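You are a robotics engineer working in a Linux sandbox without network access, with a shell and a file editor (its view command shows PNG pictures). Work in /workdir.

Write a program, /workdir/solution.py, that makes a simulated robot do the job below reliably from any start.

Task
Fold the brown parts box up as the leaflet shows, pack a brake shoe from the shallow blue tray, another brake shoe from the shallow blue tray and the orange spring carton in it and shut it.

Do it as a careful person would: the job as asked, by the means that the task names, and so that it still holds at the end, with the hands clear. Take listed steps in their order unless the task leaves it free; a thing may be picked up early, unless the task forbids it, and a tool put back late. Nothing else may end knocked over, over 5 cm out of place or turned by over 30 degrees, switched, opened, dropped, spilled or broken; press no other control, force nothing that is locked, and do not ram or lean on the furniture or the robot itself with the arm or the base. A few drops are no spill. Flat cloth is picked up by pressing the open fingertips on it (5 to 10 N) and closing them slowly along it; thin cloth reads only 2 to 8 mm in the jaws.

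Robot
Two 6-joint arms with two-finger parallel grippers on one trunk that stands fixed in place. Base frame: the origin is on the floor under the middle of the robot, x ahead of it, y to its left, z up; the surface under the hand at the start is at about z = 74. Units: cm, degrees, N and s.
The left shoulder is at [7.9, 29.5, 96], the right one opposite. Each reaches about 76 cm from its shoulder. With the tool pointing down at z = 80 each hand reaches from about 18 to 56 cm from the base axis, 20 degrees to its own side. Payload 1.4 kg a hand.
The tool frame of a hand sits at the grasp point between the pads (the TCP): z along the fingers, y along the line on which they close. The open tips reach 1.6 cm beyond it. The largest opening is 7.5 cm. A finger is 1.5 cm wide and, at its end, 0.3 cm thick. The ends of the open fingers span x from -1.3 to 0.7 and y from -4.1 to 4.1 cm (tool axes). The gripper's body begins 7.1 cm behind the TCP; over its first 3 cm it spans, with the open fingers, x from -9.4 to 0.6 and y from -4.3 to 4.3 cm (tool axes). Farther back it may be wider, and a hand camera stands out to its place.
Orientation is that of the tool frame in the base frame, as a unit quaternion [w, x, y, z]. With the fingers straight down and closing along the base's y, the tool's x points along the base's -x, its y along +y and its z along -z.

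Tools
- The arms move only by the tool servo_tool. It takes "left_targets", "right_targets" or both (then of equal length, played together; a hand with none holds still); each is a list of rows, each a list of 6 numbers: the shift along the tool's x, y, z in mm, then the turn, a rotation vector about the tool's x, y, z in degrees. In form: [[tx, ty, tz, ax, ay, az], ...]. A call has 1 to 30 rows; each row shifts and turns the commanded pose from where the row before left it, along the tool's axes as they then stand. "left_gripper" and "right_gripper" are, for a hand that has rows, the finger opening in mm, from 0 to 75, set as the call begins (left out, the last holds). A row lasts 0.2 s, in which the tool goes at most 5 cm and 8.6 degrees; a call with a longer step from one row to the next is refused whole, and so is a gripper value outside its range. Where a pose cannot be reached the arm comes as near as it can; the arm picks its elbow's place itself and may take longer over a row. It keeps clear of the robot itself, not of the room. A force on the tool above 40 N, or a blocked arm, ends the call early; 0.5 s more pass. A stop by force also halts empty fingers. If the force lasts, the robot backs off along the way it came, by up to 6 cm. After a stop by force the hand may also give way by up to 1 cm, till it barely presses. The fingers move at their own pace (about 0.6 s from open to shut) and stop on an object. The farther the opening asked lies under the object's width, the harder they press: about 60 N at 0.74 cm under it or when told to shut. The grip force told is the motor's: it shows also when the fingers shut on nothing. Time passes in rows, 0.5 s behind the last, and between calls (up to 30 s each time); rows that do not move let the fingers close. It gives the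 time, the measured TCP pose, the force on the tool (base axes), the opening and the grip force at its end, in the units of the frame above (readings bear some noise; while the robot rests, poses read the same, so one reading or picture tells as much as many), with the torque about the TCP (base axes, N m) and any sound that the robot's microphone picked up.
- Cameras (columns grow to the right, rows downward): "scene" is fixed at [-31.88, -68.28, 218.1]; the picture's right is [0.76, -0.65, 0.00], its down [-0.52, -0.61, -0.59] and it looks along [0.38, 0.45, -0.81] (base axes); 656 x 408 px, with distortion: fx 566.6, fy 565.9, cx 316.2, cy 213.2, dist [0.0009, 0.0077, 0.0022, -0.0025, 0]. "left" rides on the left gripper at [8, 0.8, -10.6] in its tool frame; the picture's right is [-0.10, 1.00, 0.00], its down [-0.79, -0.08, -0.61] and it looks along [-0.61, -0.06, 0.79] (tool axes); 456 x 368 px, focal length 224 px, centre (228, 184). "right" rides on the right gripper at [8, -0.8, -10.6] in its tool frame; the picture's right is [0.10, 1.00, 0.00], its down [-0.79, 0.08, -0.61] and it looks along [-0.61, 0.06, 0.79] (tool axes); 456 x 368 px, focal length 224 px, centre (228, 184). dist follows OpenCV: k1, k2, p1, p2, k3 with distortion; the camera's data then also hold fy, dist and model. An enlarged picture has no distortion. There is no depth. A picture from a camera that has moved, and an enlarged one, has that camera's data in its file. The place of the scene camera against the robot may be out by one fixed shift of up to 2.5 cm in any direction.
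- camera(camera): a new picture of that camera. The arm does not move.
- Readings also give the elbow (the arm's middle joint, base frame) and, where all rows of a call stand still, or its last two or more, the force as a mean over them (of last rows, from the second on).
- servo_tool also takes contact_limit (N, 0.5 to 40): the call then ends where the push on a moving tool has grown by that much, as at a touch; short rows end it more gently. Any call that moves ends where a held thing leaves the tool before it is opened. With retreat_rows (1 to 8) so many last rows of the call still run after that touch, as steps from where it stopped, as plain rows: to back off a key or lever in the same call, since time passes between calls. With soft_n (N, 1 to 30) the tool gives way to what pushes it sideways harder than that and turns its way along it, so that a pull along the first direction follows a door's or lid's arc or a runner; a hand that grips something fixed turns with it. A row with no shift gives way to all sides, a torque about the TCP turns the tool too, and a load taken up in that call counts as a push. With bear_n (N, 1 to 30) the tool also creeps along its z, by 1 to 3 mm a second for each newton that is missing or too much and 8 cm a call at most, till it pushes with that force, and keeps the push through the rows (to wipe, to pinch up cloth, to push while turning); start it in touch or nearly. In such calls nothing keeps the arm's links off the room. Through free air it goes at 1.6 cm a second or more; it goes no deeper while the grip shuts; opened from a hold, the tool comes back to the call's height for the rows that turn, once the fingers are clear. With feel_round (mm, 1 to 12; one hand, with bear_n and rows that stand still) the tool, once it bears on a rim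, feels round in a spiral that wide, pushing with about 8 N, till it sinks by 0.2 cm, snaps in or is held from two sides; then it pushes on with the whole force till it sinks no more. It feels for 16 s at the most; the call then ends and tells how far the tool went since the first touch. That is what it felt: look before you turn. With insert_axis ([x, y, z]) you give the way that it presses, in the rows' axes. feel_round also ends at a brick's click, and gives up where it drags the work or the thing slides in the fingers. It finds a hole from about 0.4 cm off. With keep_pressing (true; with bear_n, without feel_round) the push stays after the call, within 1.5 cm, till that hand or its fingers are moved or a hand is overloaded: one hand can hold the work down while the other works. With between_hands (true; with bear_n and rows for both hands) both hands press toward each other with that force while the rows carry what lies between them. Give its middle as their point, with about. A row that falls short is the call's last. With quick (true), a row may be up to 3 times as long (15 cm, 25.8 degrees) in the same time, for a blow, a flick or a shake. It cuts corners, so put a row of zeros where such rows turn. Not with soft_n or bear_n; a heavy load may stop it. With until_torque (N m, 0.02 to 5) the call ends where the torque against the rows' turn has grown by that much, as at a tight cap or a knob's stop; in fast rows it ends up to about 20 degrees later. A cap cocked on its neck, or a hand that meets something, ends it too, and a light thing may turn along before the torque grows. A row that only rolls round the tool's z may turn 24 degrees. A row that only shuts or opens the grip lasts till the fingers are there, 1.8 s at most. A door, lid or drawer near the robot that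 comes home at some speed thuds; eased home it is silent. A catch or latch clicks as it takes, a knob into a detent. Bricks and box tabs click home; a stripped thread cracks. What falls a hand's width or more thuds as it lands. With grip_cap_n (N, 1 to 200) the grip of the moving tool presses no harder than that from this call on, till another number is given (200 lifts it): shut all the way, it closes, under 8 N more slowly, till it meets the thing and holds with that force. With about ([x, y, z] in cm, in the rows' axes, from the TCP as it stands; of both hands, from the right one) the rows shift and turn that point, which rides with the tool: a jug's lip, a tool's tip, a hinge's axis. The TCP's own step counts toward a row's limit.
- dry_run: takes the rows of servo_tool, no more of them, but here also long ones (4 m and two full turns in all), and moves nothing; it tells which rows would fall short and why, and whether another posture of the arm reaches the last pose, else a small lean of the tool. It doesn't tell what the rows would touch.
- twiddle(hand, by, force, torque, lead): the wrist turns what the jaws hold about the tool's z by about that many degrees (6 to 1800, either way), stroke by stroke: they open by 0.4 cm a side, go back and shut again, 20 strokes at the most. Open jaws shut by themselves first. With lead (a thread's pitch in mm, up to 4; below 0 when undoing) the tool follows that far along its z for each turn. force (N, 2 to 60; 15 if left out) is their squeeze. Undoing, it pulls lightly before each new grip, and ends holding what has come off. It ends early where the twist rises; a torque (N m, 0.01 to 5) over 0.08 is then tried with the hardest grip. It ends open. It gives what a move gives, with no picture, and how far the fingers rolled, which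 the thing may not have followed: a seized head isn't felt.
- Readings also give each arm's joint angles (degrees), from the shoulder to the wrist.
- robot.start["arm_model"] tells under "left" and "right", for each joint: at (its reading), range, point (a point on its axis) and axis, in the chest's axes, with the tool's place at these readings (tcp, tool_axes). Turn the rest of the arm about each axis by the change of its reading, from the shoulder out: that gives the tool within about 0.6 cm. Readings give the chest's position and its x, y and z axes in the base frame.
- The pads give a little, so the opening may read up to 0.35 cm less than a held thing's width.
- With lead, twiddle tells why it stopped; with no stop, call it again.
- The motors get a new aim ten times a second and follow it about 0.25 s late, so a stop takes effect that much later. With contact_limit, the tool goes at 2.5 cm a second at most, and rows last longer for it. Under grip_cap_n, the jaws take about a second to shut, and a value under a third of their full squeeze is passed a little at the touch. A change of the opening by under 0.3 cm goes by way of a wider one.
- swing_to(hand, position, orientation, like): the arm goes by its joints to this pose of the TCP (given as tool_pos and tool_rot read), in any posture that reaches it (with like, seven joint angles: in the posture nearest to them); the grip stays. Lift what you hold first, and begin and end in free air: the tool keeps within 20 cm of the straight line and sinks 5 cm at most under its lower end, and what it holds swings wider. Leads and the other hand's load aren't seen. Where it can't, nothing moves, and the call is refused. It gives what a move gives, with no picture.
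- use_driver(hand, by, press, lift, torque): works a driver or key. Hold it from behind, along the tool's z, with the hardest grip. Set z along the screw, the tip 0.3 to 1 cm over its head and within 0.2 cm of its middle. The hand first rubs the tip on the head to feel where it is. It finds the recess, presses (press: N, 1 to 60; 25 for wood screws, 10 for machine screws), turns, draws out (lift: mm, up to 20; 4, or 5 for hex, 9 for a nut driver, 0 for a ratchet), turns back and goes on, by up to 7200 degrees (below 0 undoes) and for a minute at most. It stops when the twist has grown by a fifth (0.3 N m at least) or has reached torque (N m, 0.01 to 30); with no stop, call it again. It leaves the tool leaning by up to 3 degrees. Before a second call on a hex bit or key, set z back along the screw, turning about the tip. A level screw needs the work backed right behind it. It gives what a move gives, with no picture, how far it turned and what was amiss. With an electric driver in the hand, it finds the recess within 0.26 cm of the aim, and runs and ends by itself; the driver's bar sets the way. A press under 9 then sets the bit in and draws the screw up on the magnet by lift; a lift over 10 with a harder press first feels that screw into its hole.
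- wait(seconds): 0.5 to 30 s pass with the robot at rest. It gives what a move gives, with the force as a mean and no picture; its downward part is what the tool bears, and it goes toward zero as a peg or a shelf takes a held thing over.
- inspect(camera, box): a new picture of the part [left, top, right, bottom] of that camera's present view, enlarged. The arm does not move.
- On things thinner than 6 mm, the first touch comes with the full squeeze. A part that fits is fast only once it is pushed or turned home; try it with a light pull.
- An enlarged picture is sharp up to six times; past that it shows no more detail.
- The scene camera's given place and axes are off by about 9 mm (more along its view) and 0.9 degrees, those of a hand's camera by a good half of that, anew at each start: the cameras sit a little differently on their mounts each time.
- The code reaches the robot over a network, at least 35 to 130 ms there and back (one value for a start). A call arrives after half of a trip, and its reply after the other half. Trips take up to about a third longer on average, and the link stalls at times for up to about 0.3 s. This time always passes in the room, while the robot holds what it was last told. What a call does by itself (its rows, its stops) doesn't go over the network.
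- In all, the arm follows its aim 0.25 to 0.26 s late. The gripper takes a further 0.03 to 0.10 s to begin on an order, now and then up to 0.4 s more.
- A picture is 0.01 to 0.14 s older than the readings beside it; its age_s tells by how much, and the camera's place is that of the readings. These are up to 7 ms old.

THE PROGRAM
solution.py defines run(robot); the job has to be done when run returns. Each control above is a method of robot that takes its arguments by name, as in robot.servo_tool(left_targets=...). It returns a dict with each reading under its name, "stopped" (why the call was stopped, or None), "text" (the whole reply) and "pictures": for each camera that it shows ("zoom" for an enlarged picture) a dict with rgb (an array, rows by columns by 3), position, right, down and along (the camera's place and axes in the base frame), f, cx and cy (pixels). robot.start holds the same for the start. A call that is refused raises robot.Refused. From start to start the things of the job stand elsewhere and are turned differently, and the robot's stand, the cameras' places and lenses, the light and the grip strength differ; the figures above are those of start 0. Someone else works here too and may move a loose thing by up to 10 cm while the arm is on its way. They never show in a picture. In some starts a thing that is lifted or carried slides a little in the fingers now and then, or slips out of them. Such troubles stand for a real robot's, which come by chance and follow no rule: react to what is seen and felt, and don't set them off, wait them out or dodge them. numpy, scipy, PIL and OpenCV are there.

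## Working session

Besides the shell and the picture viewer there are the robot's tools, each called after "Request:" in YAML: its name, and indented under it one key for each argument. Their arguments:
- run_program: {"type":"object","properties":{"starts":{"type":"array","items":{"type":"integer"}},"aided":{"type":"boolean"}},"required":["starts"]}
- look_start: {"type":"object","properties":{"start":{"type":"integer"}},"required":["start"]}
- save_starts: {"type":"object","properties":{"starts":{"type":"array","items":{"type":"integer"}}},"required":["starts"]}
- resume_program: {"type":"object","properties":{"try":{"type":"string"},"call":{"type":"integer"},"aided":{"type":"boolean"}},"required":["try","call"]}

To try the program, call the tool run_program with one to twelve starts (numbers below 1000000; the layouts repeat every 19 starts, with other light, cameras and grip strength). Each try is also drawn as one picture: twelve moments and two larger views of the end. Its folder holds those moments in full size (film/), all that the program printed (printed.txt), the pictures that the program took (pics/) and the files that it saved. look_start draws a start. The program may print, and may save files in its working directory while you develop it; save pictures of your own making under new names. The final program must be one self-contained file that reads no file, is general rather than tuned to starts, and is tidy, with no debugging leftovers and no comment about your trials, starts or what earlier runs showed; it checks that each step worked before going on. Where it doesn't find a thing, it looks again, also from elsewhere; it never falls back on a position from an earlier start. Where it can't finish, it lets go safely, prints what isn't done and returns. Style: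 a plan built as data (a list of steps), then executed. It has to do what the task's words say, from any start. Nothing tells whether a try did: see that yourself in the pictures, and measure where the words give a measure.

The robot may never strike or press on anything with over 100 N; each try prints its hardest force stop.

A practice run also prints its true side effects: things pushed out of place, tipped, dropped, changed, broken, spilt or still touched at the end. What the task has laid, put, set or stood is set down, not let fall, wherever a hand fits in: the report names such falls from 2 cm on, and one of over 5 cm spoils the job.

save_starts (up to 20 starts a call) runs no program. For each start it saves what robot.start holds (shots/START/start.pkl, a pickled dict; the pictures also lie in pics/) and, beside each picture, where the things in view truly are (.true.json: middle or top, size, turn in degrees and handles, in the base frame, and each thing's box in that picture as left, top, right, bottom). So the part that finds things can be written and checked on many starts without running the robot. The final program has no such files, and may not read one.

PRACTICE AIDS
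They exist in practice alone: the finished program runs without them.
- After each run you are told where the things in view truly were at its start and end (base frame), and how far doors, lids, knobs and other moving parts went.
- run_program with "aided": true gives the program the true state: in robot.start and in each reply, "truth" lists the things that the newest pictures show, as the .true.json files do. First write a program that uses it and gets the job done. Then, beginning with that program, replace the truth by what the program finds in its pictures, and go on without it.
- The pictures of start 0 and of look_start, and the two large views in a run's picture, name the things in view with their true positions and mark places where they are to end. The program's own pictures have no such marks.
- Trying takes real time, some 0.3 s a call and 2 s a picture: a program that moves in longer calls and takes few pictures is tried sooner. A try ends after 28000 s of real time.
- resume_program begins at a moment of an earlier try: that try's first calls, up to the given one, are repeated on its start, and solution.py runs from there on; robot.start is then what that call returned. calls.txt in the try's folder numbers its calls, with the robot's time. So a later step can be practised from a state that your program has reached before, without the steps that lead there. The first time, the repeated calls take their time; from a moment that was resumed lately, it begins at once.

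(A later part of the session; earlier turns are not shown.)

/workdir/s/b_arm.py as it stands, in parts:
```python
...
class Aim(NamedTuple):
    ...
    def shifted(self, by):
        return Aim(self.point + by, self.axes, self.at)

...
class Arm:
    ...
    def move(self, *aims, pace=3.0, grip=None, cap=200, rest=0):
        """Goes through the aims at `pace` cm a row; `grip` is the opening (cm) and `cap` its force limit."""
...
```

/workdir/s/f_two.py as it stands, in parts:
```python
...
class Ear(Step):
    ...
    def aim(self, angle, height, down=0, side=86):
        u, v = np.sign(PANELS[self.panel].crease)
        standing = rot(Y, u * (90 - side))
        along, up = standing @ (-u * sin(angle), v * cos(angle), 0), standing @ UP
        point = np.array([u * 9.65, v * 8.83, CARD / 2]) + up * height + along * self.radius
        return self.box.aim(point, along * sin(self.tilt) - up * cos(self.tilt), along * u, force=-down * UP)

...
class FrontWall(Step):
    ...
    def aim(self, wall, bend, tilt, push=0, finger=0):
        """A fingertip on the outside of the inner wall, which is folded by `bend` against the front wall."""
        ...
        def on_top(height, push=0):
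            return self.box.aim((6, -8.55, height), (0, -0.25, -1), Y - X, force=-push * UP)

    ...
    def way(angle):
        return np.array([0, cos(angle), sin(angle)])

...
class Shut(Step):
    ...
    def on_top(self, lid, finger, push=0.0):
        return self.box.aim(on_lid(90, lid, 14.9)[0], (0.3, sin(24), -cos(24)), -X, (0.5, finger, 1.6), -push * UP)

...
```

```bash
cd /workdir; cat s/e_job.py
```

```text
# ---------------------------------------------------------------- the workplace

class Bench:
    """The two arms, the box and the sight of it."""

    def __init__(self, robot):
        self.robot, self.box = robot, Box()
        self.arms = self.left, self.right = Arm(robot, 'left'), Arm(robot, 'right')
        self.left.other, self.right.other = self.right, self.left
        self.sight = Sight(self.box, self.arms)
        self.found_x = None

    def look(self, *arms, drift=1.0):
        """Brings the belief about the box up to date; gives how far it had moved."""
        before = self.box.values[:3].copy()
        views = [View(arm) for arm in arms or self.arms]
        folded = np.abs(self.box.values[3:]) > 8
        for doubts in (drift * np.array([0.6, 0.6, 2, *(0.3 + 2 * folded)]), [6, 6, 15, *(1 + 9 * folded)]):
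            if self.sight.fit(views, np.maximum(self.box.doubts, doubts)):
                return np.linalg.norm((self.box.values[:3] - before) / (1, 1, 4))
        raise Trouble('the box does not look as it should')

    def hover(self, arm, aim_now, grip=None):
        """Goes to a place over the box and looks, till the box has stayed where it was."""
        for _ in range(4):
            arm.travel(aim_now(), grip=grip)
            if self.look() < 1.5:
                return
        raise Trouble('the box does not lie still')

    def watch(self):
        """Takes the right hand out of the way, to where its camera sees the whole box."""
        tip = np.array([31, -13, TABLE + 20])
        toward = unit((self.box.place(ZERO) - tip) * (1, 1, 0) + 15 * Y)
        self.right.travel(Aim(tip, axes_from(toward * sin(24) - UP * cos(24), -toward)), grip=7.5)

    def hold(self, arm, spot, z, push, x=-UP, grip=0.0):
        """Presses the blank onto the table with the fingertips."""
        down = self.box.aim((*spot, CARD), z, x)
        arm.travel(down.shifted(0.6 * UP), grip=grip)
        arm.move(down.pushing(-3 * UP), down.pushing(-push * UP), pace=0.12)

    @staticmethod
    def lift_off(arm, by):
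        if arm.aim.force.any():
            arm.move(arm.aim.pushing(ZERO), arm.aim.shifted(UP * by))

    def let_go(self):
        for arm in self.arms:
            arm.recover()


class Step:
    """A part of the job, which `act` does and `done` checks."""

    def __init__(self, bench, **settings):
        self.bench, self.box, self.left, self.right = bench, bench.box, bench.left, bench.right
        self.finished = False
        vars(self).update(settings)

    def done(self):
        return self.finished

    def wait(self, seconds):
        self.bench.robot.wait(seconds=seconds)


class FindBox(Step):
    LOOKOUTS = [(30, 16), (30, 34), (36, 24), (30, 50), (32, 2)]

    def act(self):
        self.right.travel(Aim(np.array([30, -24, TABLE + 20]), axes_from(-UP, -X)), grip=7.5)
        views = []
        for x, y in self.LOOKOUTS:
            self.left.travel(Aim(np.array([x, y, TABLE + 23]), axes_from(-UP, -X)), grip=7.5)
            views.append(View(self.left))
            if len(views) > 1 and self.match(views):
                self.bench.found_x, self.finished = self.box['x'], True
                return

    def match(self, views):
        """Tries the blank at every turn on the card that lies within reach."""
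        card = np.vstack([view.on_level(np.argwhere(cv2.erode(view.card, np.ones((25, 25))) > 0)[:, ::-1], TABLE)
                          for view in views])
        card = card[np.linalg.norm(card - arm_base(1), axis=1) < 70]
        if len(card) < 500:
            return False
        doubts, guesses = np.array([6, 6, 15] + [0] * (len(STATE) - 3)), []
        for yaw in range(-180, 180, 15):
            middle = np.median(card, axis=0) - rot(UP, yaw) @ (0, 7, 0)
            guesses.append(np.array([*middle[:2], yaw, *self.box.values[3:]]))
        guesses.sort(key=lambda values: sum(view.mismatch(Shape(values)) for view in views))
        self.box.values = min((Sight.search(views, guess, doubts) for guess in guesses[:6]), key=lambda fit: fit[1])[0]
        return self.bench.sight.fit(views, doubts)


class Calibrate(Step):
    """Learns how an arm and its camera differ from their readings, from views of the box in many postures."""
    POSTURES = [(0, 0, 0, 18), (0, 0, 25, 10), (0, 30, 5, 14), (-45, 0, -15, 16), (-85, 0, 0, 12), (-85, 35, 0, 14),
                (-85, -35, 0, 14), (0, -30, 5, 14), (0, 0, -15, 20), (45, 0, 20, 16), (80, 0, 0, 12), (80, 35, 0, 14),
                (80, -35, 0, 14)]

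    def act(self):
        arm = getattr(self.bench, self.hand)
        if arm is self.right:
            self.left.travel(self.box.aim((-2, 24, 16), -UP, -X), grip=7.5)
        over = self.box.place((0, self.over, 5)) + 3 * self.camera
        self.over += 1.5
        arm.travel(Aim(np.maximum(over, (29, -np.inf, 0)), axes_from(-UP, self.camera)), grip=7)
        self.bench.sight.fingertips(arm)
        seen = 0
        for turn, sway, nod, height in self.POSTURES:
            axes = rot(UP, turn * arm.side + self.turned) @ axes_from(-UP, -X) @ rot(X, sway) @ rot(Y, -nod)
            sight = axes @ (-0.3, 0, 1)
            camera = self.box.place((0, self.middle, 0)) + sight * (height + 12) / sight[2]
            aims = [Aim(camera + shift * X + back * arm.side * Y, axes, np.array([8, 0, -10.7]))
                    for back in (0, 5, 10, 15) for shift in (0, 4, -4, 8, 12)]
            aim = next((aim for aim in aims if arm.reaches(aim, room=6) and self.clear(aim)), None)
            if aim:
                arm.travel(aim, grip=7.5)
                try:
                    self.bench.look(arm, drift=0)
                    seen += 1
                except Trouble:
                    continue
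        self.finished = seen >= 6
        self.bench.watch()
        if self.finished and arm is self.right:
            self.bench.sight.settle()

    def clear(self, aim):
        """Whether the hand stays over the part of the table where the blank was found."""
        x, _, z = (aim.about(ZERO) + np.vstack([HAND, TIP]) @ aim.axes.T).T
        return x.max() < max(self.bench.found_x + 14, 46) and z.min() > TABLE + 8


# ---------------------------------------------------------------- folding with one hand

GRIPPABLE = 35  # the least angle at which shutting the jaws sets a panel upright


class Crease(Step):
    """Work of the left hand on a panel that is hinged to a part lying flat on the table."""
    lean = ZERO

    def __init__(self, bench, **settings):
        super().__init__(bench, **settings)
        panel = PANELS[self.panel]
        self.out = np.array([*panel.out, 0.0])
        self.depth = float(np.max((np.array(panel.outline) - panel.crease) @ panel.out))
        self.spot = np.array([*panel.crease, 0.0]) + self.along
        self.outer = np.sign(axes_from(-UP, self.camera)[:, 1] @ self.out)
        self.held_at = 0.0

    def aim(self, out, up, tilt=0, finger=0, down=0, inward=0):
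        """The tips `out` from the crease, pointing outward by `tilt`; `finger` moves the point toward the outer one."""
        return self.box.aim(self.spot + self.out * out + UP * up, self.out * sin(tilt) - UP * cos(tilt) + self.lean,
                            self.camera, TIP + Y * self.outer * finger, -down * UP - inward * self.out)

    def tips(self):
        offset = self.box.local(self.left.present(self.left.aim).point) - self.spot
        return offset @ self.out, offset[2]

    def hover(self):
        self.bench.hover(self.left, lambda: self.aim(1, 9), grip=6.5)

    def stroke(self):
        """Pins the crease with one fingertip, clamps the panel's edge with the other and rolls the edge up."""
        arm, aim, angle = self.left, self.aim, max(self.box[self.panel], 0)
        span, start, top = self.depth * cos(angle), -2.3, 50
        squeeze, push, inward = (14, 16, 2.5) if angle < 10 else (11, 13, 0)
        while top > 25 and not arm.reaches(*[aim(out, up, top, -span / 2, 10) for out, up in ((0.1, 0.25), (-1, -3))], room=1.5):
            top -= 1
        arm.move(aim(span / 2, 1.2 + self.depth * sin(angle), start), grip=span + 1.6)
        arm.move(aim(span / 2, 0.7, start), pace=1)
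        arm.move(aim(span / 2, 0.12, start, down=3), pace=0.12, rest=1)
        arm.move(grip=span - 0.1)
        arm.move(aim(0.1, 0.25, start, -arm.opening / 2, push, inward), pace=1)
        arm.move(grip=span - 2, cap=squeeze, rest=1)
        inner = -arm.opening / 2
        self.box.expect(self.panel, angle + 15, 12)
        arm.move(*[aim(0.1, 0.25, tilt, inner, min(push + 2, 7.5 / sin(tilt)), inward * max(0, 1 - tilt / 30))
                   for tilt in np.linspace(2, top, 5)], pace=0.9)
        arm.move(aim(0.1, 0.25, top - 24, inner, 13), pace=1.4)
        arm.move(aim(0.1, 0.25, top - 24, inner, 2), aim(span / 2 - 1.5, self.depth + 1, top - 34), grip=span + 1)

    def grip(self):
        """Shuts the jaws on a panel that stands off the table, which sets it upright between them."""
        arm, angle = self.left, self.box[self.panel]
        height = np.interp(angle, (36, 48, 62), (0.8, 1.1, 1.7))
        edge, inner = self.depth * cos(angle), height * cos(angle)
        arm.move(self.aim((edge + inner) / 2, self.depth + 1.2), grip=abs(edge - inner) + 2.4)
        arm.move(self.aim((edge + inner) / 2, height * sin(angle) + 0.2), pace=1.5)
        self.box.expect(self.panel, max(angle, 50), 10)
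        arm.move(grip=0, rest=1)
        self.held_at = self.tips()[1] - CARD / 2

    def carry(self, place):
        """Draws the box over the table by the gripped panel, but not far toward the table's near edge."""
        x, y, yaw = place
        for key, value, doubt in zip(POSE, (max(x, self.bench.found_x - 8), y, yaw), (1.5, 1.5, 5)):
            self.box.expect(key, value, doubt)
        self.left.move(self.aim(0, self.held_at + 0.25), pace=1.5)

    def roll(self, peak, moment, seconds):
        """Turns the gripped panel about its crease to `peak` and back; the box slides to where the wrist allows that."""
        def turned(tilt, down, twist, slide):
            aim = self.aim(slide - self.held_at * sin(tilt), CARD / 2 + self.held_at * cos(tilt), tilt, down=down)
            return aim._replace(twist=self.box.way(np.cross(self.out, UP)) * twist)

        top, slide = peak - 90, 0
        while slide < self.slide and self.left.solve(turned(top + 6, 5, moment, slide))[1] < 1:
            slide += 0.5
        while top > 20 and self.left.solve(turned(top, 9 * moment, moment, slide))[1] < 1:
            top -= 1
        self.box.expect(self.panel, max(self.box[self.panel], SET * (top + 90)), 12)
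        self.box.doubt(POSE, 1.5)
        for name, panel in PANELS.items():
            if panel.parent == self.panel:
                self.box.expect(name, min(self.box[name], -0.33 * top), 8)
            elif panel.parent == PANELS[self.panel].parent and panel.out[0] == -self.out[0] and self.box[name] > 8:
                self.box.doubt([name], 10)
        self.left.move(*[turned(top * share, 2 + (9 * moment - 2) * share ** 2, moment * (0.25 + 0.75 * share),
                                slide * min(1, 1.8 * share)) for share in np.linspace(0, 1, 10)[1:]], pace=1.4, rest=1)
        self.wait(seconds)
        self.left.move(*[turned(top * share, 2 + 2 * share, 0.4 * share, slide * min(1, 1.8 * share))
                         for share in np.linspace(1, 0, 9)[1:]], pace=1.5)

    def release(self):
        self.left.move(self.aim(0, self.held_at + 0.5), self.aim(0, 8), grip=3, pace=1.5)


class Crack(Crease):
    """Breaks a crease in, so that its panel stands off the table."""
    least = GRIPPABLE

    def done(self):
        return self.box[self.panel] >= self.least

    def act(self):
        self.hover()
        for _ in range(5):
            if self.box[self.panel] < self.least:
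                self.stroke()
                self.hover()


class Fetch(Crack):
    """Draws the box by a panel to a `place`, if a `crease` that is still to be folded lies too near the robot."""

    def done(self):
        return self.finished or self.box.place((*PANELS[self.crease].crease, 0))[0] > 28.5

    def act(self):
        super().act()
        if super().done():
            self.grip()
            self.carry(self.place)
            self.release()
            self.finished = True


class FoldUp(Crease):
    """Folds a panel so far over that it springs back to upright."""
    peak = 154

    def done(self):
        return self.box[self.panel] >= 86

    def act(self):
        self.hover()
        for _ in range(10):
            if self.done():
                return
            if self.box[self.panel] < GRIPPABLE:
                self.stroke()
            else:
                self.grip()
                self.carry(self.place)
                if 1.2 < self.held_at < 2.3:
                    self.roll(self.peak, self.moment, 8)
                    self.peak = min(self.peak + 3, 162)
                else:
                    self.roll(118, 0.4, 0.5)
                self.carry(self.leave)
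                self.release()
            self.hover()
```

```bash
cd /workdir; cat s/f_two.py s/p_plan.py s/z_dev.py b.py lg.py
```

```text
# ---------------------------------------------------------------- folding with both hands

class Ear(Step):
    """One hand holds the blank down; the other grips an ear from above and turns it in."""
    peak, tilt = 148, 0

    def done(self):
        return self.box[self.panel] >= 78

    def aim(self, angle, height, down=0, side=86):
        u, v = np.sign(PANELS[self.panel].crease)
        standing = rot(Y, u * (90 - side))
        along, up = standing @ (-u * sin(angle), v * cos(angle), 0), standing @ UP
        point = np.array([u * 9.65, v * 8.83, CARD / 2]) + up * height + along * self.radius
        return self.box.aim(point, along * sin(self.tilt) - up * cos(self.tilt), along * u, force=-down * UP)

    def hold(self):
        if self.hand == 'left' and not self.right.aim.force.any():
            self.left.travel(self.box.aim((0, 5, 12), -UP, -X), grip=7.5)
            self.bench.look(self.left)
            self.bench.hold(self.right, (-7.3, -14.2), (0.3, 0.78, -1), 7)
        if self.hand == 'right':
            self.bench.lift_off(self.right, 4)
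            self.right.travel(self.box.aim((-5, -28, 12), -UP, -X), grip=7.5)
            self.bench.look()
            self.bench.hold(self.left, (0, 3.5), (0, -sin(35), -cos(35)), 12, grip=7.5)

    def act(self):
        self.hold()
        arm, aim = getattr(self.bench, self.hand), self.aim
        for _ in range(4):
            self.tilt = 0
            start = angle = self.box[self.panel]
            while start < 60 and arm.solve(aim(start, 2.5))[1] < 7:
                start += 2
            whole = start - angle < 15
            top = self.peak if whole else 2 * start + 22
            for self.tilt in (0, 4, -4, 8, -8, 12, -12, 16, 0):
                grasp = aim(angle, 2.5, side=self.box[PANELS[self.panel].parent])._replace(axes=aim(start, 2.5).axes)
                if arm.reaches(grasp, *[aim(turn, height) for turn in (start, top) for height in (1.5, 7.5)]):
                    break
            arm.travel(grasp, height=7.5, grip=3.5 + (start - angle) / 20)
            arm.move(grip=0, rest=1)
            end = max(start, top * (0.58 if whole else 0.5))
            self.box.expect(self.panel, end, max(10, (end - angle) / 2))
            self.box.doubt(POSE, 1.5)
            self.box.doubt(['yaw'], 5)
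            arm.move(*[aim(turn, 2.5, 2) for turn in np.linspace(start, top, 12)], rest=1)
            self.wait(8 if whole else 0.5)
            arm.move(*[aim(turn, 2.5) for turn in np.linspace(top, end, 6)[1:]])
            arm.move(aim(end, 2.8), aim(end, 7.5), grip=2, pace=1.5)
            arm.move(aim(end, 11), grip=7.5, rest=1)
            self.bench.look(arm)
            if self.done():
                return


class FrontWall(Step):
    """Rolls the front wall over the ears and presses its tabs into the slots."""
    PINCH = -3 * X

    def done(self):
        return self.box['front wall'] > 84 and self.box['wall top'] + self.box['inner wall'] > 160

    def bend(self):
        return self.box['wall top'] + self.box['inner wall']

    def aim(self, wall, bend, tilt, push=0, finger=0):
        """A fingertip on the outside of the inner wall, which is folded by `bend` against the front wall."""
        def along(angle):
            return np.array([0, -cos(angle), sin(angle)])

        inward = along(wall + bend + 90)
        point = (0, -9.15, CARD / 2) + 5.11 * along(wall) + 0.67 * along(wall + min(12, bend / 2)) + 3.6 * along(wall + bend)
        point, at = (point + self.PINCH, (0.4, finger, 1.6)) if finger else (point, TIP)
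        return self.box.aim(point - inward * CARD / 2, (0.42 * bool(finger), sin(tilt), -cos(tilt)), -X, at, inward * push)

    def act(self):
        self.bench.lift_off(self.left, 2)
        self.bench.hover(self.right, lambda: self.box.aim((0, -22, 9), (0, sin(20), -cos(20)), -X - Y), grip=7.5)
        self.bench.hold(self.left, (0, 3.5), (0, -sin(30), -cos(30)), 16, grip=7.5)
        if self.box['front wall'] < 25:
            self.lift()
        else:
            self.right.travel(self.aim(self.box['front wall'] - 25, self.bend(), 50), height=11, grip=0)
        self.roll_over()
        self.pinch()
        self.seat()

    def lift(self):
        """Slides the shut fingers under the inner wall and raises the front wall with it."""
        arm, bend = self.right, self.bend()
        low = [self.box.aim((0, v, w), (0, sin(48), -cos(48)), -X) for v, w in ((-22, 1.5), (-21, 0.55), (-18.5, 0.55))]
        arm.travel(low[0], grip=0)
        arm.move(*low[1:], pace=0.8)
        self.box.expect('front wall', 44, 20)
        self.box.doubt(['inner wall', 'left front ear', 'right front ear'], 6)
        arm.move(*[self.aim(wall, bend + 5 + wall / 5, 50, 3 + (wall > 30)) for wall in (5, *range(15, 91, 15))], pace=1.1)
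        arm.move(self.aim(70, bend + 12, 50, 2), self.aim(45, bend, 50), self.aim(25, bend, 50), pace=1.5)

    def roll_over(self):
        """Pushes the inner wall over and down with the leading one of the open fingers."""
        arm, wall, bend = self.right, self.box['front wall'], self.bend() + 2
        aim = functools.partial(self.aim, finger=2.35)
        arm.move(aim(wall - 14, bend, 40))
        arm.move(grip=4.5)
        self.box.expect('inner wall', 60, 20)
        arm.move(aim(wall, bend, 40), aim((wall + 92) / 2, bend + 10, 35, 2.5), aim(92, min(bend + 20, 90), 30, 4),
                 aim(92, np.clip(bend + 20, 65, 90), 25, 7), pace=1)
        arm.move(aim(92, 90, 20, 9), pace=1)
        arm.move(aim(92, 120, 12).pushing(-10 * UP), pace=1)

    def pinch(self):
        """Squeezes the two walls together, first at their top and then low down."""
        def astride(inward, height, down=0):
            return self.box.aim(self.PINCH + (0, inward - 9.15, height), (0.65, 0, -1), -X, (0.4, 0, 1.6), -down * UP)

        arm = self.right
        arm.move(grip=0, rest=2)
        arm.move(astride(0.3, self.box.local(arm.present().point)[2]), pace=1)
        arm.move(grip=2.6)
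        arm.move(astride(1.1, 1.3, 6), pace=1)
        arm.move(astride(0.3, 1.3), pace=1)
        for name, angle in (('front wall', 52), ('wall top', 35), ('inner wall', 70)):
            self.box.expect(name, angle, 15)
        arm.move(grip=0, rest=2)
        self.wait(5)

    def seat(self):
        """The left hand presses on the wall's top while the right one works the tabs over the slots."""
        def on_top(height, push=0):
            return self.box.aim((6, -8.55, height), (0, -0.25, -1), Y - X, force=-push * UP)

        left, right = self.left, self.right
        self.bench.lift_off(left, 1)
        left.move(grip=0)
        left.move(left.aim.shifted(self.box.way((2, 0, 2))), on_top(8).shifted(self.box.way((-3, 12, 0))), on_top(7))
        left.move(on_top(6.2), pace=0.5)
        left.move(on_top(5.7, 3), pace=0.12)
        right.heard = ''
        for push, opening in ((18, 2.0), (26, 2.0), (26, 3.6), (26, 3.6), (29, 3.6), (29, 3.6)):
            left.move(on_top(5.5, push), pace=0.5, rest=2)
            right.move(grip=opening, rest=1)
            if 'click' in right.heard:
                for name, angle in (('front wall', 90), ('wall top', 84), ('inner wall', 96)):
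                    self.box.expect(name, angle, 3)
                break
            right.move(grip=0, cap=20, rest=2)
        for name in ('left side', 'right side', 'left front ear', 'right front ear'):
            self.box.expect(name, 89, 3)
        right.move(grip=3.6)
        self.bench.lift_off(left, 3)
        right.move(right.aim.shifted(UP * 7))
        right.move(right.aim.shifted(self.box.way((0, -12, 3))))
        left.travel(self.box.aim((0, 8, 14), -UP, -X), grip=7.5)
        self.bench.watch()
        self.bench.look()


def on_lid(wall, lid, along, flap=0, beyond=0):
    """A point on the outside of the lid, or `beyond` its end on the flap, and the way into the card there."""
    def way(angle):
        return np.array([0, cos(angle), sin(angle)])

    inward = way(wall + lid + flap + 90)
    point = (0, 9.15, CARD / 2) + 5.11 * way(wall) + along * way(wall + lid) + beyond * way(wall + lid + flap)
    return point - inward * CARD / 2, inward


def behind_lid(box, wall, lid, along, tilt, push=0):
    point, inward = on_lid(wall, lid, along)
    return box.aim(point + X, (1.3 * sin(tilt) ** 2, -0.9 * sin(tilt), -cos(tilt)), (-1, 0, -0.4), (0.55, 0, 1.6), inward * push)


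def go_behind_lid(arm, box):
    """Takes the shut hand over the raised lid and down behind it."""
    top = on_lid(box['back wall'], box['lid'], 24)[0]
    goal = behind_lid(box, box['back wall'], box['lid'] - 8, 15, 64)
    beyond = goal.shifted(box.way((0, top[1] + 2 - box.local(goal.point)[1], 2)))
    arm.move(box.aim(top + 5 * Y, (0.5, -0.3, -1), -X), beyond, goal, grip=0)


class RaiseLid(Crack):
    """Lifts the lid and back wall by the flap while the right hand holds the box, and breaks in the lid's crease."""

    def done(self):
        return self.box['back wall'] > 38

    def act(self):
        if self.box['back wall'] < 12:
            self.lift()
        else:
            self.hold()
        left, aim = self.left, functools.partial(behind_lid, self.box)
        go_behind_lid(left, self.box)
        left.move(aim(self.box['back wall'], 0, 15, 64), aim(70, 0, 15, 64, 1), aim(90, 0, 15, 64, 1.5), pace=1.5)
        self.box.expect('back wall', 46, 8)
        self.box.expect('lid', 5, 6)
        left.move(aim(90, 14, 15, 57, 2.5), pace=1.2)
        left.move(aim(90, 3, 15, 60), aim(70, 3, 15, 64), aim(40, 3, 15, 66), pace=2)
        self.right.move(self.right.aim.pushing(ZERO), self.right.aim.shifted(-12 * self.right.aim.axes[:, 2]))
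        self.bench.watch()
        self.bench.look(self.right)

    def hold(self):
        self.bench.hold(self.right, (0, 1), (0.3, sin(34), -cos(34)), 10, -X)

    def lift(self):
        def flap(wall, push=0.0):
            tilt = max(0, wall - 38)
            point, inward = on_lid(wall, 0, 17.32, 90 + tilt - wall, self.held_at)
            return self.box.aim(point + inward * CARD / 2 + self.along, self.lean + (0, sin(tilt), -cos(tilt)), -X,
                                force=push * on_lid(wall, 0, 0)[1])

        self.lean = ZERO
        super().act()
        if self.box[self.panel] < 45:
            self.grip()
            self.release()
            self.hover()
        self.lean = 0.35 * X
        self.grip()
        self.carry(self.place)
        self.box.expect(self.panel, 90, 3)
        self.bench.look(self.right)
        self.box.expect(self.panel, 51, 6)
        self.hold()
        self.box.expect('back wall', 32, 15)
        self.left.move(flap(10, 1.5), flap(20, 1.5), pace=1.2)
        self.left.move(*[flap(wall, 1.2) for wall in range(30, 91, 10)], pace=2)
        self.wait(4)
        self.left.move(*[flap(wall) for wall in range(80, 49, -10)], pace=2)
        self.left.move(grip=3)
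        self.left.move(self.left.aim.shifted(UP * 5))


class Shut(Step):
    """The left hand pushes the lid over; the right one steers the flap inside the front wall and presses the lid home."""

    def done(self):
        return self.box['back wall'] > 82 and self.box['back wall'] + self.box['lid'] > 176

    def backstop(self, v, height, push=0.0):
        return self.box.aim((0, v, height), (0, -sin(35), -cos(35)), Y, force=-push * Y)

    def on_flap(self, lid, flap, beyond, force=ZERO):
        return self.box.aim(on_lid(90, lid, 17.32, flap, beyond)[0], (0.3, sin(45), -cos(45)), -X, (0.5, -1.7, 1.6), force)

    def on_top(self, lid, finger, push=0.0):
        return self.box.aim(on_lid(90, lid, 14.9)[0], (0.3, sin(24), -cos(24)), -X, (0.5, finger, 1.6), -push * UP)

    def act(self):
        self.lower()
        self.tuck()
        self.press()

    def lower(self):
        aim = functools.partial(behind_lid, self.box)
        self.right.travel(*[self.box.aim((0, v, 3.5), (0.3, sin(55), -cos(55)), -X) for v in (-11, -9.5)], grip=0)
        self.left.move(aim(self.box['back wall'], self.box['lid'], 14, 62), aim(90, self.box['lid'], 10, 56, 1.5), pace=1.5)
        self.box.expect('back wall', 52, 8)
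        self.box.expect('lid', 35, 15)
        self.left.move(*[aim(90, lid, 9 + lid / 20, 64 - lid / 2, 2.5) for lid in (30, 46, 58, 66)], pace=1)

    def tuck(self):
        def behind(arm):
            return self.box.way(Y) @ (arm.aim.point - arm.present(arm.aim).point)

        left, right, flap = self.left, self.right, self.box['lid flap']
        right.move(*[right.aim.shifted(self.box.way((0, -4, rise))) for rise in (1, 11)])
        right.move(self.on_flap(67, flap - 30, 3.2), self.on_flap(67, flap, 2.2), pace=1.5, grip=3.4)
        right.move(self.on_flap(68, flap + 4, 2.2, (0, 0.6, -1)))
        left.move(left.aim.shifted(3 * UP), self.backstop(11.5, 10), self.backstop(11.5, 3), grip=7)
        left.move(self.backstop(9.9, 3), pace=1)
        left.move(self.backstop(9.85, 3, 1.5))
        right.move(self.on_flap(69, 78, 2.2, (0, 1.5, -0.7)), pace=0.6)
        for push in np.arange(2.5, 8, 0.6):
            left.move(self.backstop(9.85, 3, push - 0.7))
            right.move(self.on_flap(70, 102, 2.2, (0, push, -0.3 - 0.22 * push)), pace=0.6)
            if behind(right) - behind(left) < 0.2:
                break
        right.move(self.on_flap(76, 102, 2.6, (0, push, -2)), self.on_flap(81, 100, 2.7, (0, push, -3)), pace=0.5)
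        left.move(self.backstop(9.85, 3, push / 2))
        right.move(right.aim.pushing(-3 * UP), pace=1)
        left.move(self.backstop(10.2, 3))

    def press(self):
        left, right = self.left, self.right
        right.move(self.on_top(81, 1.7, 3), pace=1)
        right.move(self.on_top(81, 2.7, 3), grip=5.4)
        right.move(self.on_top(90, 2.7, 4), pace=0.4)
        right.move(self.on_top(90, 2.7, 10))
        right.move(self.on_top(90, 2.7), self.on_top(60, 2.7))
        for name, angle in (('back wall', 88), ('lid', 93), ('lid flap', 86)):
            self.box.expect(name, angle, 6)
        left.move(self.backstop(12, 3), self.backstop(16, 16))
        self.bench.watch()
        self.wait(5)
        self.bench.look()


# ---------------------------------------------------------------- the plan

PLAN = [
    ('find the box', FindBox, {}),
    ('calibrate the left arm', Calibrate, dict(hand='left', over=8, middle=6, camera=-X, turned=0)),
    ('draw the box clear of the robot', Fetch,
     dict(panel='right side', along=ZERO, camera=Y, crease='left side', place=(38.5, 22, 0))),
    ('fold up the left side', FoldUp,
     dict(panel='left side', along=ZERO, camera=Y, moment=0.85, slide=14, place=(38, 22, 0), leave=(36, 22, 0))),
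    ('fold up the right side', FoldUp,
     dict(panel='right side', along=-4 * Y, camera=Y, moment=0.85, slide=2, place=(34, 20, 10), leave=(37, 21, 0))),
    ('calibrate the right arm', Calibrate, dict(hand='right', over=-13, middle=-11, camera=-Y, turned=45)),
    ('break in the inner wall', Crack, dict(panel='inner wall', along=ZERO, camera=-X, least=13)),
    ('turn in the right back ear', Ear, dict(panel='right back ear', hand='left', radius=4.6)),
    ('turn in the left back ear', Ear, dict(panel='left back ear', hand='left', radius=3.2)),
    ('turn in the right front ear', Ear, dict(panel='right front ear', hand='left', radius=4.6)),
    ('turn in the left front ear', Ear, dict(panel='left front ear', hand='right', radius=3.8)),
    ('roll the front wall over and lock its tabs', FrontWall, {}),
    ('draw the lid clear of the robot', Fetch,
     dict(panel='right side', along=ZERO, camera=Y, crease='left lid wing', place=(37.5, 20, -3))),
    ('fold up the left wing', FoldUp,
     dict(panel='left lid wing', along=Y, camera=-Y, peak=156, moment=0.5, slide=14, place=(38, 20, 0), leave=(35, 20, 0))),
    ('fold up the right wing', FoldUp,
     dict(panel='right lid wing', along=Y, camera=-Y, peak=156, moment=0.5, slide=2, place=(34, 20, -8), leave=(36, 19, 0))),
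    ('break in the flap', Crack, dict(panel='lid flap', along=-3 * X, camera=-X)),
    ('raise the back wall and lid', RaiseLid, dict(panel='lid flap', along=ZERO, camera=-X, place=(33, 14, -4))),
    ('shut the lid', Shut, {}),
]
ATTEMPTS = 4


def carry_out(bench, what, step):
    for _ in range(ATTEMPTS):
        try:
            if not step.done():
                step.act()
            if step.done():
                return True
        except (Trouble, bench.robot.Refused) as trouble:
            print(f'{what}: {trouble}')
            bench.let_go()
    return False


def run(robot):
    bench = Bench(robot)
    for index, (what, kind, settings) in enumerate(PLAN):
        if not carry_out(bench, what, kind(bench, **settings)):
            bench.let_go()
            print('Not done: ' + '; '.join(step[0] for step in PLAN[index:]))
            return
    print('The box is folded, packed and shut.')


import pickle,time,traceback,base64,zlib
np.set_printoptions(suppress=True,precision=1,linewidth=200)
SHORT={'x':'x','y':'y','yaw':'yaw','right side':'RS','left side':'LS','right front ear':'rfe','left front ear':'lfe','right back ear':'rbe','left back ear':'lbe','front wall':'FW','wall top':'WT','inner wall':'IW','back wall':'BW','lid':'LID','right lid wing':'rw','left lid wing':'lw','lid flap':'flap'}
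class Spy:
    def __init__(self,robot):
        self.r=robot; self.start=robot.start; self.Refused=robot.Refused; self.T={}; self.n=CALL0; self.log=open('log.txt','w'); self.data=[]; self.pics=[]; self.note(robot.start)
    def note(self,r):
        if 'time' in r: self.last=r
        self.now={t['name'].replace('brown parts box ',''):t for t in r.get('truth') or []}; self.T.update(self.now); self.all=r.get('truth') or []
        if r.get('heard'): self.say('   HEARD',r['heard'])
    def say(self,*a):
        print('[%d]'%self.n,*[round(x,2) if isinstance(x,float) else x for x in a],file=self.log,flush=True)
    def __getattr__(self,k):
        f=getattr(self.r,k)
        def g(**kw):
            r=f(**kw); self.n+=k!='dry_run'; self.note(r)
            if k in ('camera','inspect'): self.pics.append(r)
            if r.get('stopped') and 'left the tool' not in r['stopped']: self.say('   STOP',r['stopped'][:100],where())
            return r
        return g
    def truth(self):
        T=self.T; b=T.get('brown parts box')
        if not b: return None
        piv={'back wall':(0,9.15),'front wall':(0,-9.15),'left side':(-9.65,0),'right side':(9.65,0)}
        r=sum((complex(*T[k]['pivot'][:2])-complex(*b['centre'][:2]))*complex(*piv[k]).conjugate() for k in piv if k in self.now)
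        yaw=float(np.clip(np.degrees(np.angle(r)),b['yaw']-.5,b['yaw']+.5)) if r else b['yaw']
        return np.array([*b['centre'][:2],yaw]+[T.get(k,{}).get('now',0) for k in STATE[3:]])
    def st(self,keys=None):
        t=self.truth()
        if t is None: return ''
        return '%s t%s '%(t[:3],self.T['brown parts box']['tilt'])+' '.join('%s%s=%.0f'%(SHORT[k],'' if k in self.now else '?',v) for k,v in zip(STATE[3:],t[3:]) if (SHORT[k] in keys.split() if keys else abs(v)>1.5))
def where(tb=None):
    return '>'.join('%s:%d'%(f.name,f.lineno) for f in (tb or traceback.extract_stack()) if 'solution' in f.filename and f.name not in ('g','where','run','carry_out','play','wrap','<module>'))
def state(b):
    return dict(arms=[{k:v for k,v in vars(a).items() if k not in ('robot','other','reply','aim')}|dict(aim=tuple(a.aim)) for a in b.arms],values=b.box.values.copy(),doubts=b.box.doubts.copy(),spread=b.sight.spread.copy(),
        bench={k:v for k,v in vars(b).items() if k not in ('robot','box','arms','left','right','sight')})
def restore(b,s):
    for a,d in zip(b.arms,s['arms']): vars(a).update(d); a.aim=Aim(*d['aim'])
    b.box.values,b.box.doubts,b.sight.spread=s['values'].copy(),s['doubts'].copy(),s['spread'].copy(); vars(b).update(s['bench'])
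def after(cls,name,fn):
    old=getattr(cls,name)
    def wrap(s,*a,**k):
        r=old(s,*a,**k); fn(s,r,*a); return r
    setattr(cls,name,wrap)
def run(robot):
    global spy,print
    spy=Spy(robot); bench=Bench(spy); t0=time.time(); shown=np.zeros(17); P=print
    if SAVED: restore(bench,pickle.loads(zlib.decompress(base64.b64decode(SAVED))))
    fit0=Sight.fit
    def fit(s,views,doubts):
        pre=pickle.dumps(state(bench)); ok=fit0(s,views,doubts); t=spy.truth(); v=bench.box.values
        spy.data.append(dict(n=spy.n,state=pre,replies=[{k:({c:dict(p,rgb=cv2.imencode('.png',p['rgb'])[1]) for c,p in x.items()} if k=='pictures' else x) for k,x in r.items()} for r in spy.pics[-len(views):]],doubts=doubts,truth=t,fresh=[k in spy.now or k in POSE for k in STATE],ok=ok))
        e=v-t if t is not None else 0*v
        ch=[i for i in range(3,17) if abs(v[i]-shown[i])>2.5 or (abs(e[i])>3 and STATE[i] in spy.now)]; shown[ch]=v[ch]
        spy.say('  look' if ok else '  LOOK FAILED',v[:3],'' if t is None else 'e%s'%e[:3],*['%s=%.0f'%(SHORT[STATE[i]],v[i])+('(%+.0f)'%e[i] if abs(e[i])>1.5 else '') for i in ch],'q%.2f,%.2f,%d'%s.quality)
        return ok
    Sight.fit=fit
    after(Crease,'grip',lambda s,r:spy.say('   held',s.held_at))
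    exec(HOOKS,globals())
    states={}
    try:
        for index,(what,kind,settings) in list(enumerate(PLAN))[FIRST:LAST]:
            states[index]=(spy.n,pickle.dumps(state(bench))); spy.say('STEP',index,what,'t=%.0f/%.0f'%(spy.last['time'],time.time()-t0))
            step=kind(bench,**settings); act=step.act
            def logged():
                try: act()
                except Exception as e: spy.say('TROUBLE',str(e)[:200],where(traceback.extract_tb(e.__traceback__)),spy.st()); raise (KeyboardInterrupt if STRICT else e)
            step.act=logged
            if not carry_out(bench,what,step): spy.say('FAILED',what); break
        else: states[index+1]=(spy.n,pickle.dumps(state(bench))); spy.say('ALL DONE')
    except KeyboardInterrupt: pass
    except Exception: spy.say(traceback.format_exc()[-900:])
    spy.camera(camera='scene'); spy.say('END',spy.st(),'t=%.0f/%.0f'%(spy.last['time'],time.time()-t0))
    pickle.dump(states,open('states.pkl','wb')); pickle.dump(spy.data,open('looks.pkl','wb'))
    print(' '*3000)
#!/usr/bin/env python3
"""b.py [final] | [last=N] [from=TRY:STEP] [strict] [hooks=file]"""
import sys,glob,pickle,base64,zlib,py_compile
A=dict((a.split('=')+[''])[:2] for a in sys.argv[1:])
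src=''.join(open(f).read() for f in sorted(glob.glob('/workdir/s/[a-y]_*.py')))
if 'final' not in A:
    first,call,saved=0,0,None
    if 'from' in A:
        t,first=A['from'].split(':'); first=int(first); d=glob.glob(f'/workdir/runs/{t}*')[0]
        call,saved=pickle.load(open(d+'/states.pkl','rb'))[first]; saved=base64.b64encode(zlib.compress(saved)); print(d.split('/')[-1],'call',call)
        first=int(A.get('step',first))
    src+=open('/workdir/s/z_dev.py').read()+f"\nFIRST,LAST,CALL0,STRICT={first},{A.get('last')},{call},{'strict' in A}\nSAVED={saved!r}\nHOOKS={open(A['hooks']).read() if 'hooks' in A else ''!r}\n"
open(A.get('out','/workdir/solution.py'),'w').write(src); py_compile.compile(A.get('out','/workdir/solution.py'),doraise=True)
#!/usr/bin/env python3
"""lg.py N [v]: compact logs of the last N runs"""
import sys,glob,re
n=sys.argv[1] if len(sys.argv)>1 else '1'; V='v' in sys.argv
for r in (glob.glob(f'/workdir/runs/{n}*') if len(n)==3 else sorted(glob.glob('/workdir/runs/*'))[-int(n):]):
    print('\n##',r.split('/')[-1],end=''); cal=False
    for l in open(r+'/log.txt'):
        l=l.rstrip(); m=re.match(r'\[(\d+)\] +(.*)',l)
        if not m or V: print('\n'+l[:220],end=''); continue
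        c,t=m.groups()
        if t.startswith('STEP'): cal='calib' in t; print('\n[%s] %s:'%(c,re.sub(r' t=.*','',t[5:]).replace('the ','')),end='')
        elif t.startswith('look'):
            q=re.search(r'q([\d.]+),([\d.]+)',t); a=re.sub(r'look \[.*?\] *(e\[.*?\])?| q.*','',t).strip()
            print(' '+(a or '.')+('[q%s,%s]'%q.groups() if float(q[2])<.75 or float(q[1])<.96 else ''),end='')
        else: print(' {'+re.sub(r'\(the readings.*?(one|from )( |$)|logged:\d+>|stopped in | +(?= )','',t)[:230]+'}',end='')
print()
```

```bash
cd /workdir; cat fake.py lib.py
```

```text
"""offline check of reach on all layouts: a robot that follows every command, a sight that sees what is expected"""
exec(open('/tmp/lib.py').read()); import traceback
BOX=[(37,21,15),(30,16,-7),(38.5,23.3,3),(34.9,12.5,-13),(35.9,16.4,-12),(27.2,23.4,-19),(35.8,14.8,21),(30.8,20.2,7),(37.4,15,16),(33.6,25.7,12),(30,10.1,13),(45.2,24.9,31),(33.1,17.9,-4),(28.9,23.2,-20),(25.9,13.6,-1),(28.7,26.6,19),(34.6,24.8,-34),(37.9,22.6,8),(40.8,26.2,1)]
class Fake:
    Refused=KeyError
    def __init__(s,n): s.start=pickle.load(open(f'shots/{n}/start.pkl','rb')); s.r=dict(s.start); s.r['stopped']=None; s.r['heard']='click'; s.n=0
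    def wait(s,**k): return s.r
    swing_to=wait
    def servo_tool(s,**k):
        s.n+=1
        for h in ('left','right'):
            w,x,y,z=s.r[h+'_tool_rot']; R=Rotation.from_quat([x,y,z,w]); p=np.array(s.r[h+'_tool_pos'],float)
            for row in k.get(h+'_targets',[]):
                p=p+R.apply(row[:3])/10; R=R*Rotation.from_rotvec(row[3:],degrees=True)
                x,y,z=(p+R.apply(HAND)).T; m=x[(abs(y)<46)&(z>83)&(z<93)].min(initial=99); q,sl=joints_for(1 if h=='left' else -1,p,R.as_matrix()); room=min(*(q-JOINT_RANGE[:,0]),*(JOINT_RANGE[:,1]-q),5*sl)
                if m<16.5 or room<0:
                    key=('guard' if m<16.5 else 'joint',h,s.what,[f.name+':%d'%f.lineno for f in traceback.extract_stack() if re.search('/[e-p]_',f.filename)][-1]); s.warn[key]=min(s.warn.get(key,99),round(float(m if m<16.5 else room),1))
            x,y,z,w=R.as_quat(); s.r[h+'_tool_rot']=[w,x,y,z]; s.r[h+'_tool_pos']=p
            if h+'_gripper' in k: s.r[h+'_opening']=max(.2,k[h+'_gripper']/10)
        return s.r
looks=[0]
def look(s,*a,**k): looks[0]+=1; return 0
Bench.look=look; Sight.fingertips=lambda s,a:0; View=lambda *a:0; g0=Crease.grip
def grip(s): g0(s); s.held_at=1.7
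Crease.grip=grip
for n in eval(sys.argv[1]):
    def match(s,v): s.box.values[:3]=BOX[n]; return True
    FindBox.match=match; rb=Fake(n); rb.warn={}; b=Bench(rb); o=[]
    for what,kind,st in PLAN:
        rb.what=what; looks[0]=0
        if kind.__name__=='Pack': continue
        try:
            step=kind(b,**st)
            def go():
                if not step.done(): step.act()
            go()
            if kind is Calibrate: o.append(looks[0])
            if not step.done(): o.append('NOT DONE '+what)
        except Trouble as e: o.append((what,str(e),[f.name+':%d'%f.lineno for f in traceback.extract_tb(e.__traceback__)][2:-1])); break
    print(n,rb.n,*o,rb.warn or '')
import glob,pickle,time,sys,json
for f in sorted(glob.glob('/workdir/s/[a-y]_*.py')): exec(compile(open(f).read(),f,'exec'))
np.set_printoptions(suppress=True,precision=2,linewidth=200)
def overlay(view,values,sc=2):
    im=cv2.resize(np.clip(view.rgb*(.6+.4*view.free[...,None]),0,255).astype(np.uint8),None,fx=sc,fy=sc,interpolation=cv2.INTER_CUBIC)
    sh=Shape(values); o,c,P,W=view.rims(sh); S=view.project(P)
    w,p,ways,off=view.edges(sh,4); good=set(w[abs(off)<2])
    for i in set(o)|set(c): cv2.circle(im,tuple(int(v) for v in ((S[i]+.5)*sc-.5).round()),1,((0,255,0) if i in o else (0,255,255)) if i in good else (255,0,0) if i in o else (255,0,255),-1)
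    return im
def sheet(ims,cols=3,out='/tmp/m.png'):
    ims=list(ims)
    while len(ims)%cols and len(ims)>cols: ims.append(ims[0]*0)
    cv2.imwrite(out,np.vstack([np.hstack(ims[i:i+cols]) for i in range(0,len(ims),cols)])[...,::-1])
_d=open('/workdir/s/z_dev.py').read(); exec(_d[_d.index('SHORT='):_d.index('class Spy')]); exec(_d[_d.index('def state('):_d.index('def after(')])
def looks(t): return pickle.load(open(glob.glob(f'/workdir/runs/{t}*')[0]+'/looks.pkl','rb'))
class Replay:
    start=pickle.load(open('/workdir/shots/0/start.pkl','rb'))
    def camera(s,**k): return s.r
    inspect=camera
def replay(d,b=None):
    s=pickle.loads(d['state'])
    if b is None: b=Bench(Replay()); restore(b,s)
    else:
        for a,x in zip(b.arms,s['arms']): a.read,a.opening,a.aim=x['read'],x['opening'],Aim(*x['aim'])
    V=[]
    for r in d['replies']:
        (c,p),=r['pictures'].items(); b.robot.r=dict(r,pictures={c:dict(p,rgb=cv2.imdecode(p['rgb'],1))}); V.append(View(getattr(b,c)))
    return b,V
```

```bash
cd /workdir; cp lib.py /tmp/lib.py; python3 - <<'E'
import re
p='s/f_two.py'; s=open(p).read()
s=s.replace("self.right.aim.shifted(-12 * self.right.aim.axes[:, 2]))","self.right.aim.shifted(self.box.way((2, -6, 11))))")
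s=s.replace("right.move(self.on_top(90, 2.7), self.on_top(60, 2.7))","right.move(self.on_top(90, 2.7), self.on_top(80, 2.7), self.on_top(60, 2.7).shifted(2 * X))")
open(p,'w').write(s)
E
python3 fake.py "[0,11,14]"; ./b.py strict; nproc; free -g
```

```text
0 360 10 8 {('guard', 'left', 'fold up the left wing', 'roll:225'): 16.0, ('guard', 'right', 'shut the lid', 'press:294'): 15.9}
11 354 10 9 {('guard', 'left', 'fold up the left wing', 'roll:225'): 16.0}
14 360 10 8 {('guard', 'left', 'fold up the left wing', 'roll:225'): 16.0, ('guard', 'right', 'shut the lid', 'press:294'): 15.9}
2
               total        used        free      shared  buff/cache   available
Mem:               3           0           3           0           0           3
Swap:              0           0           0
```

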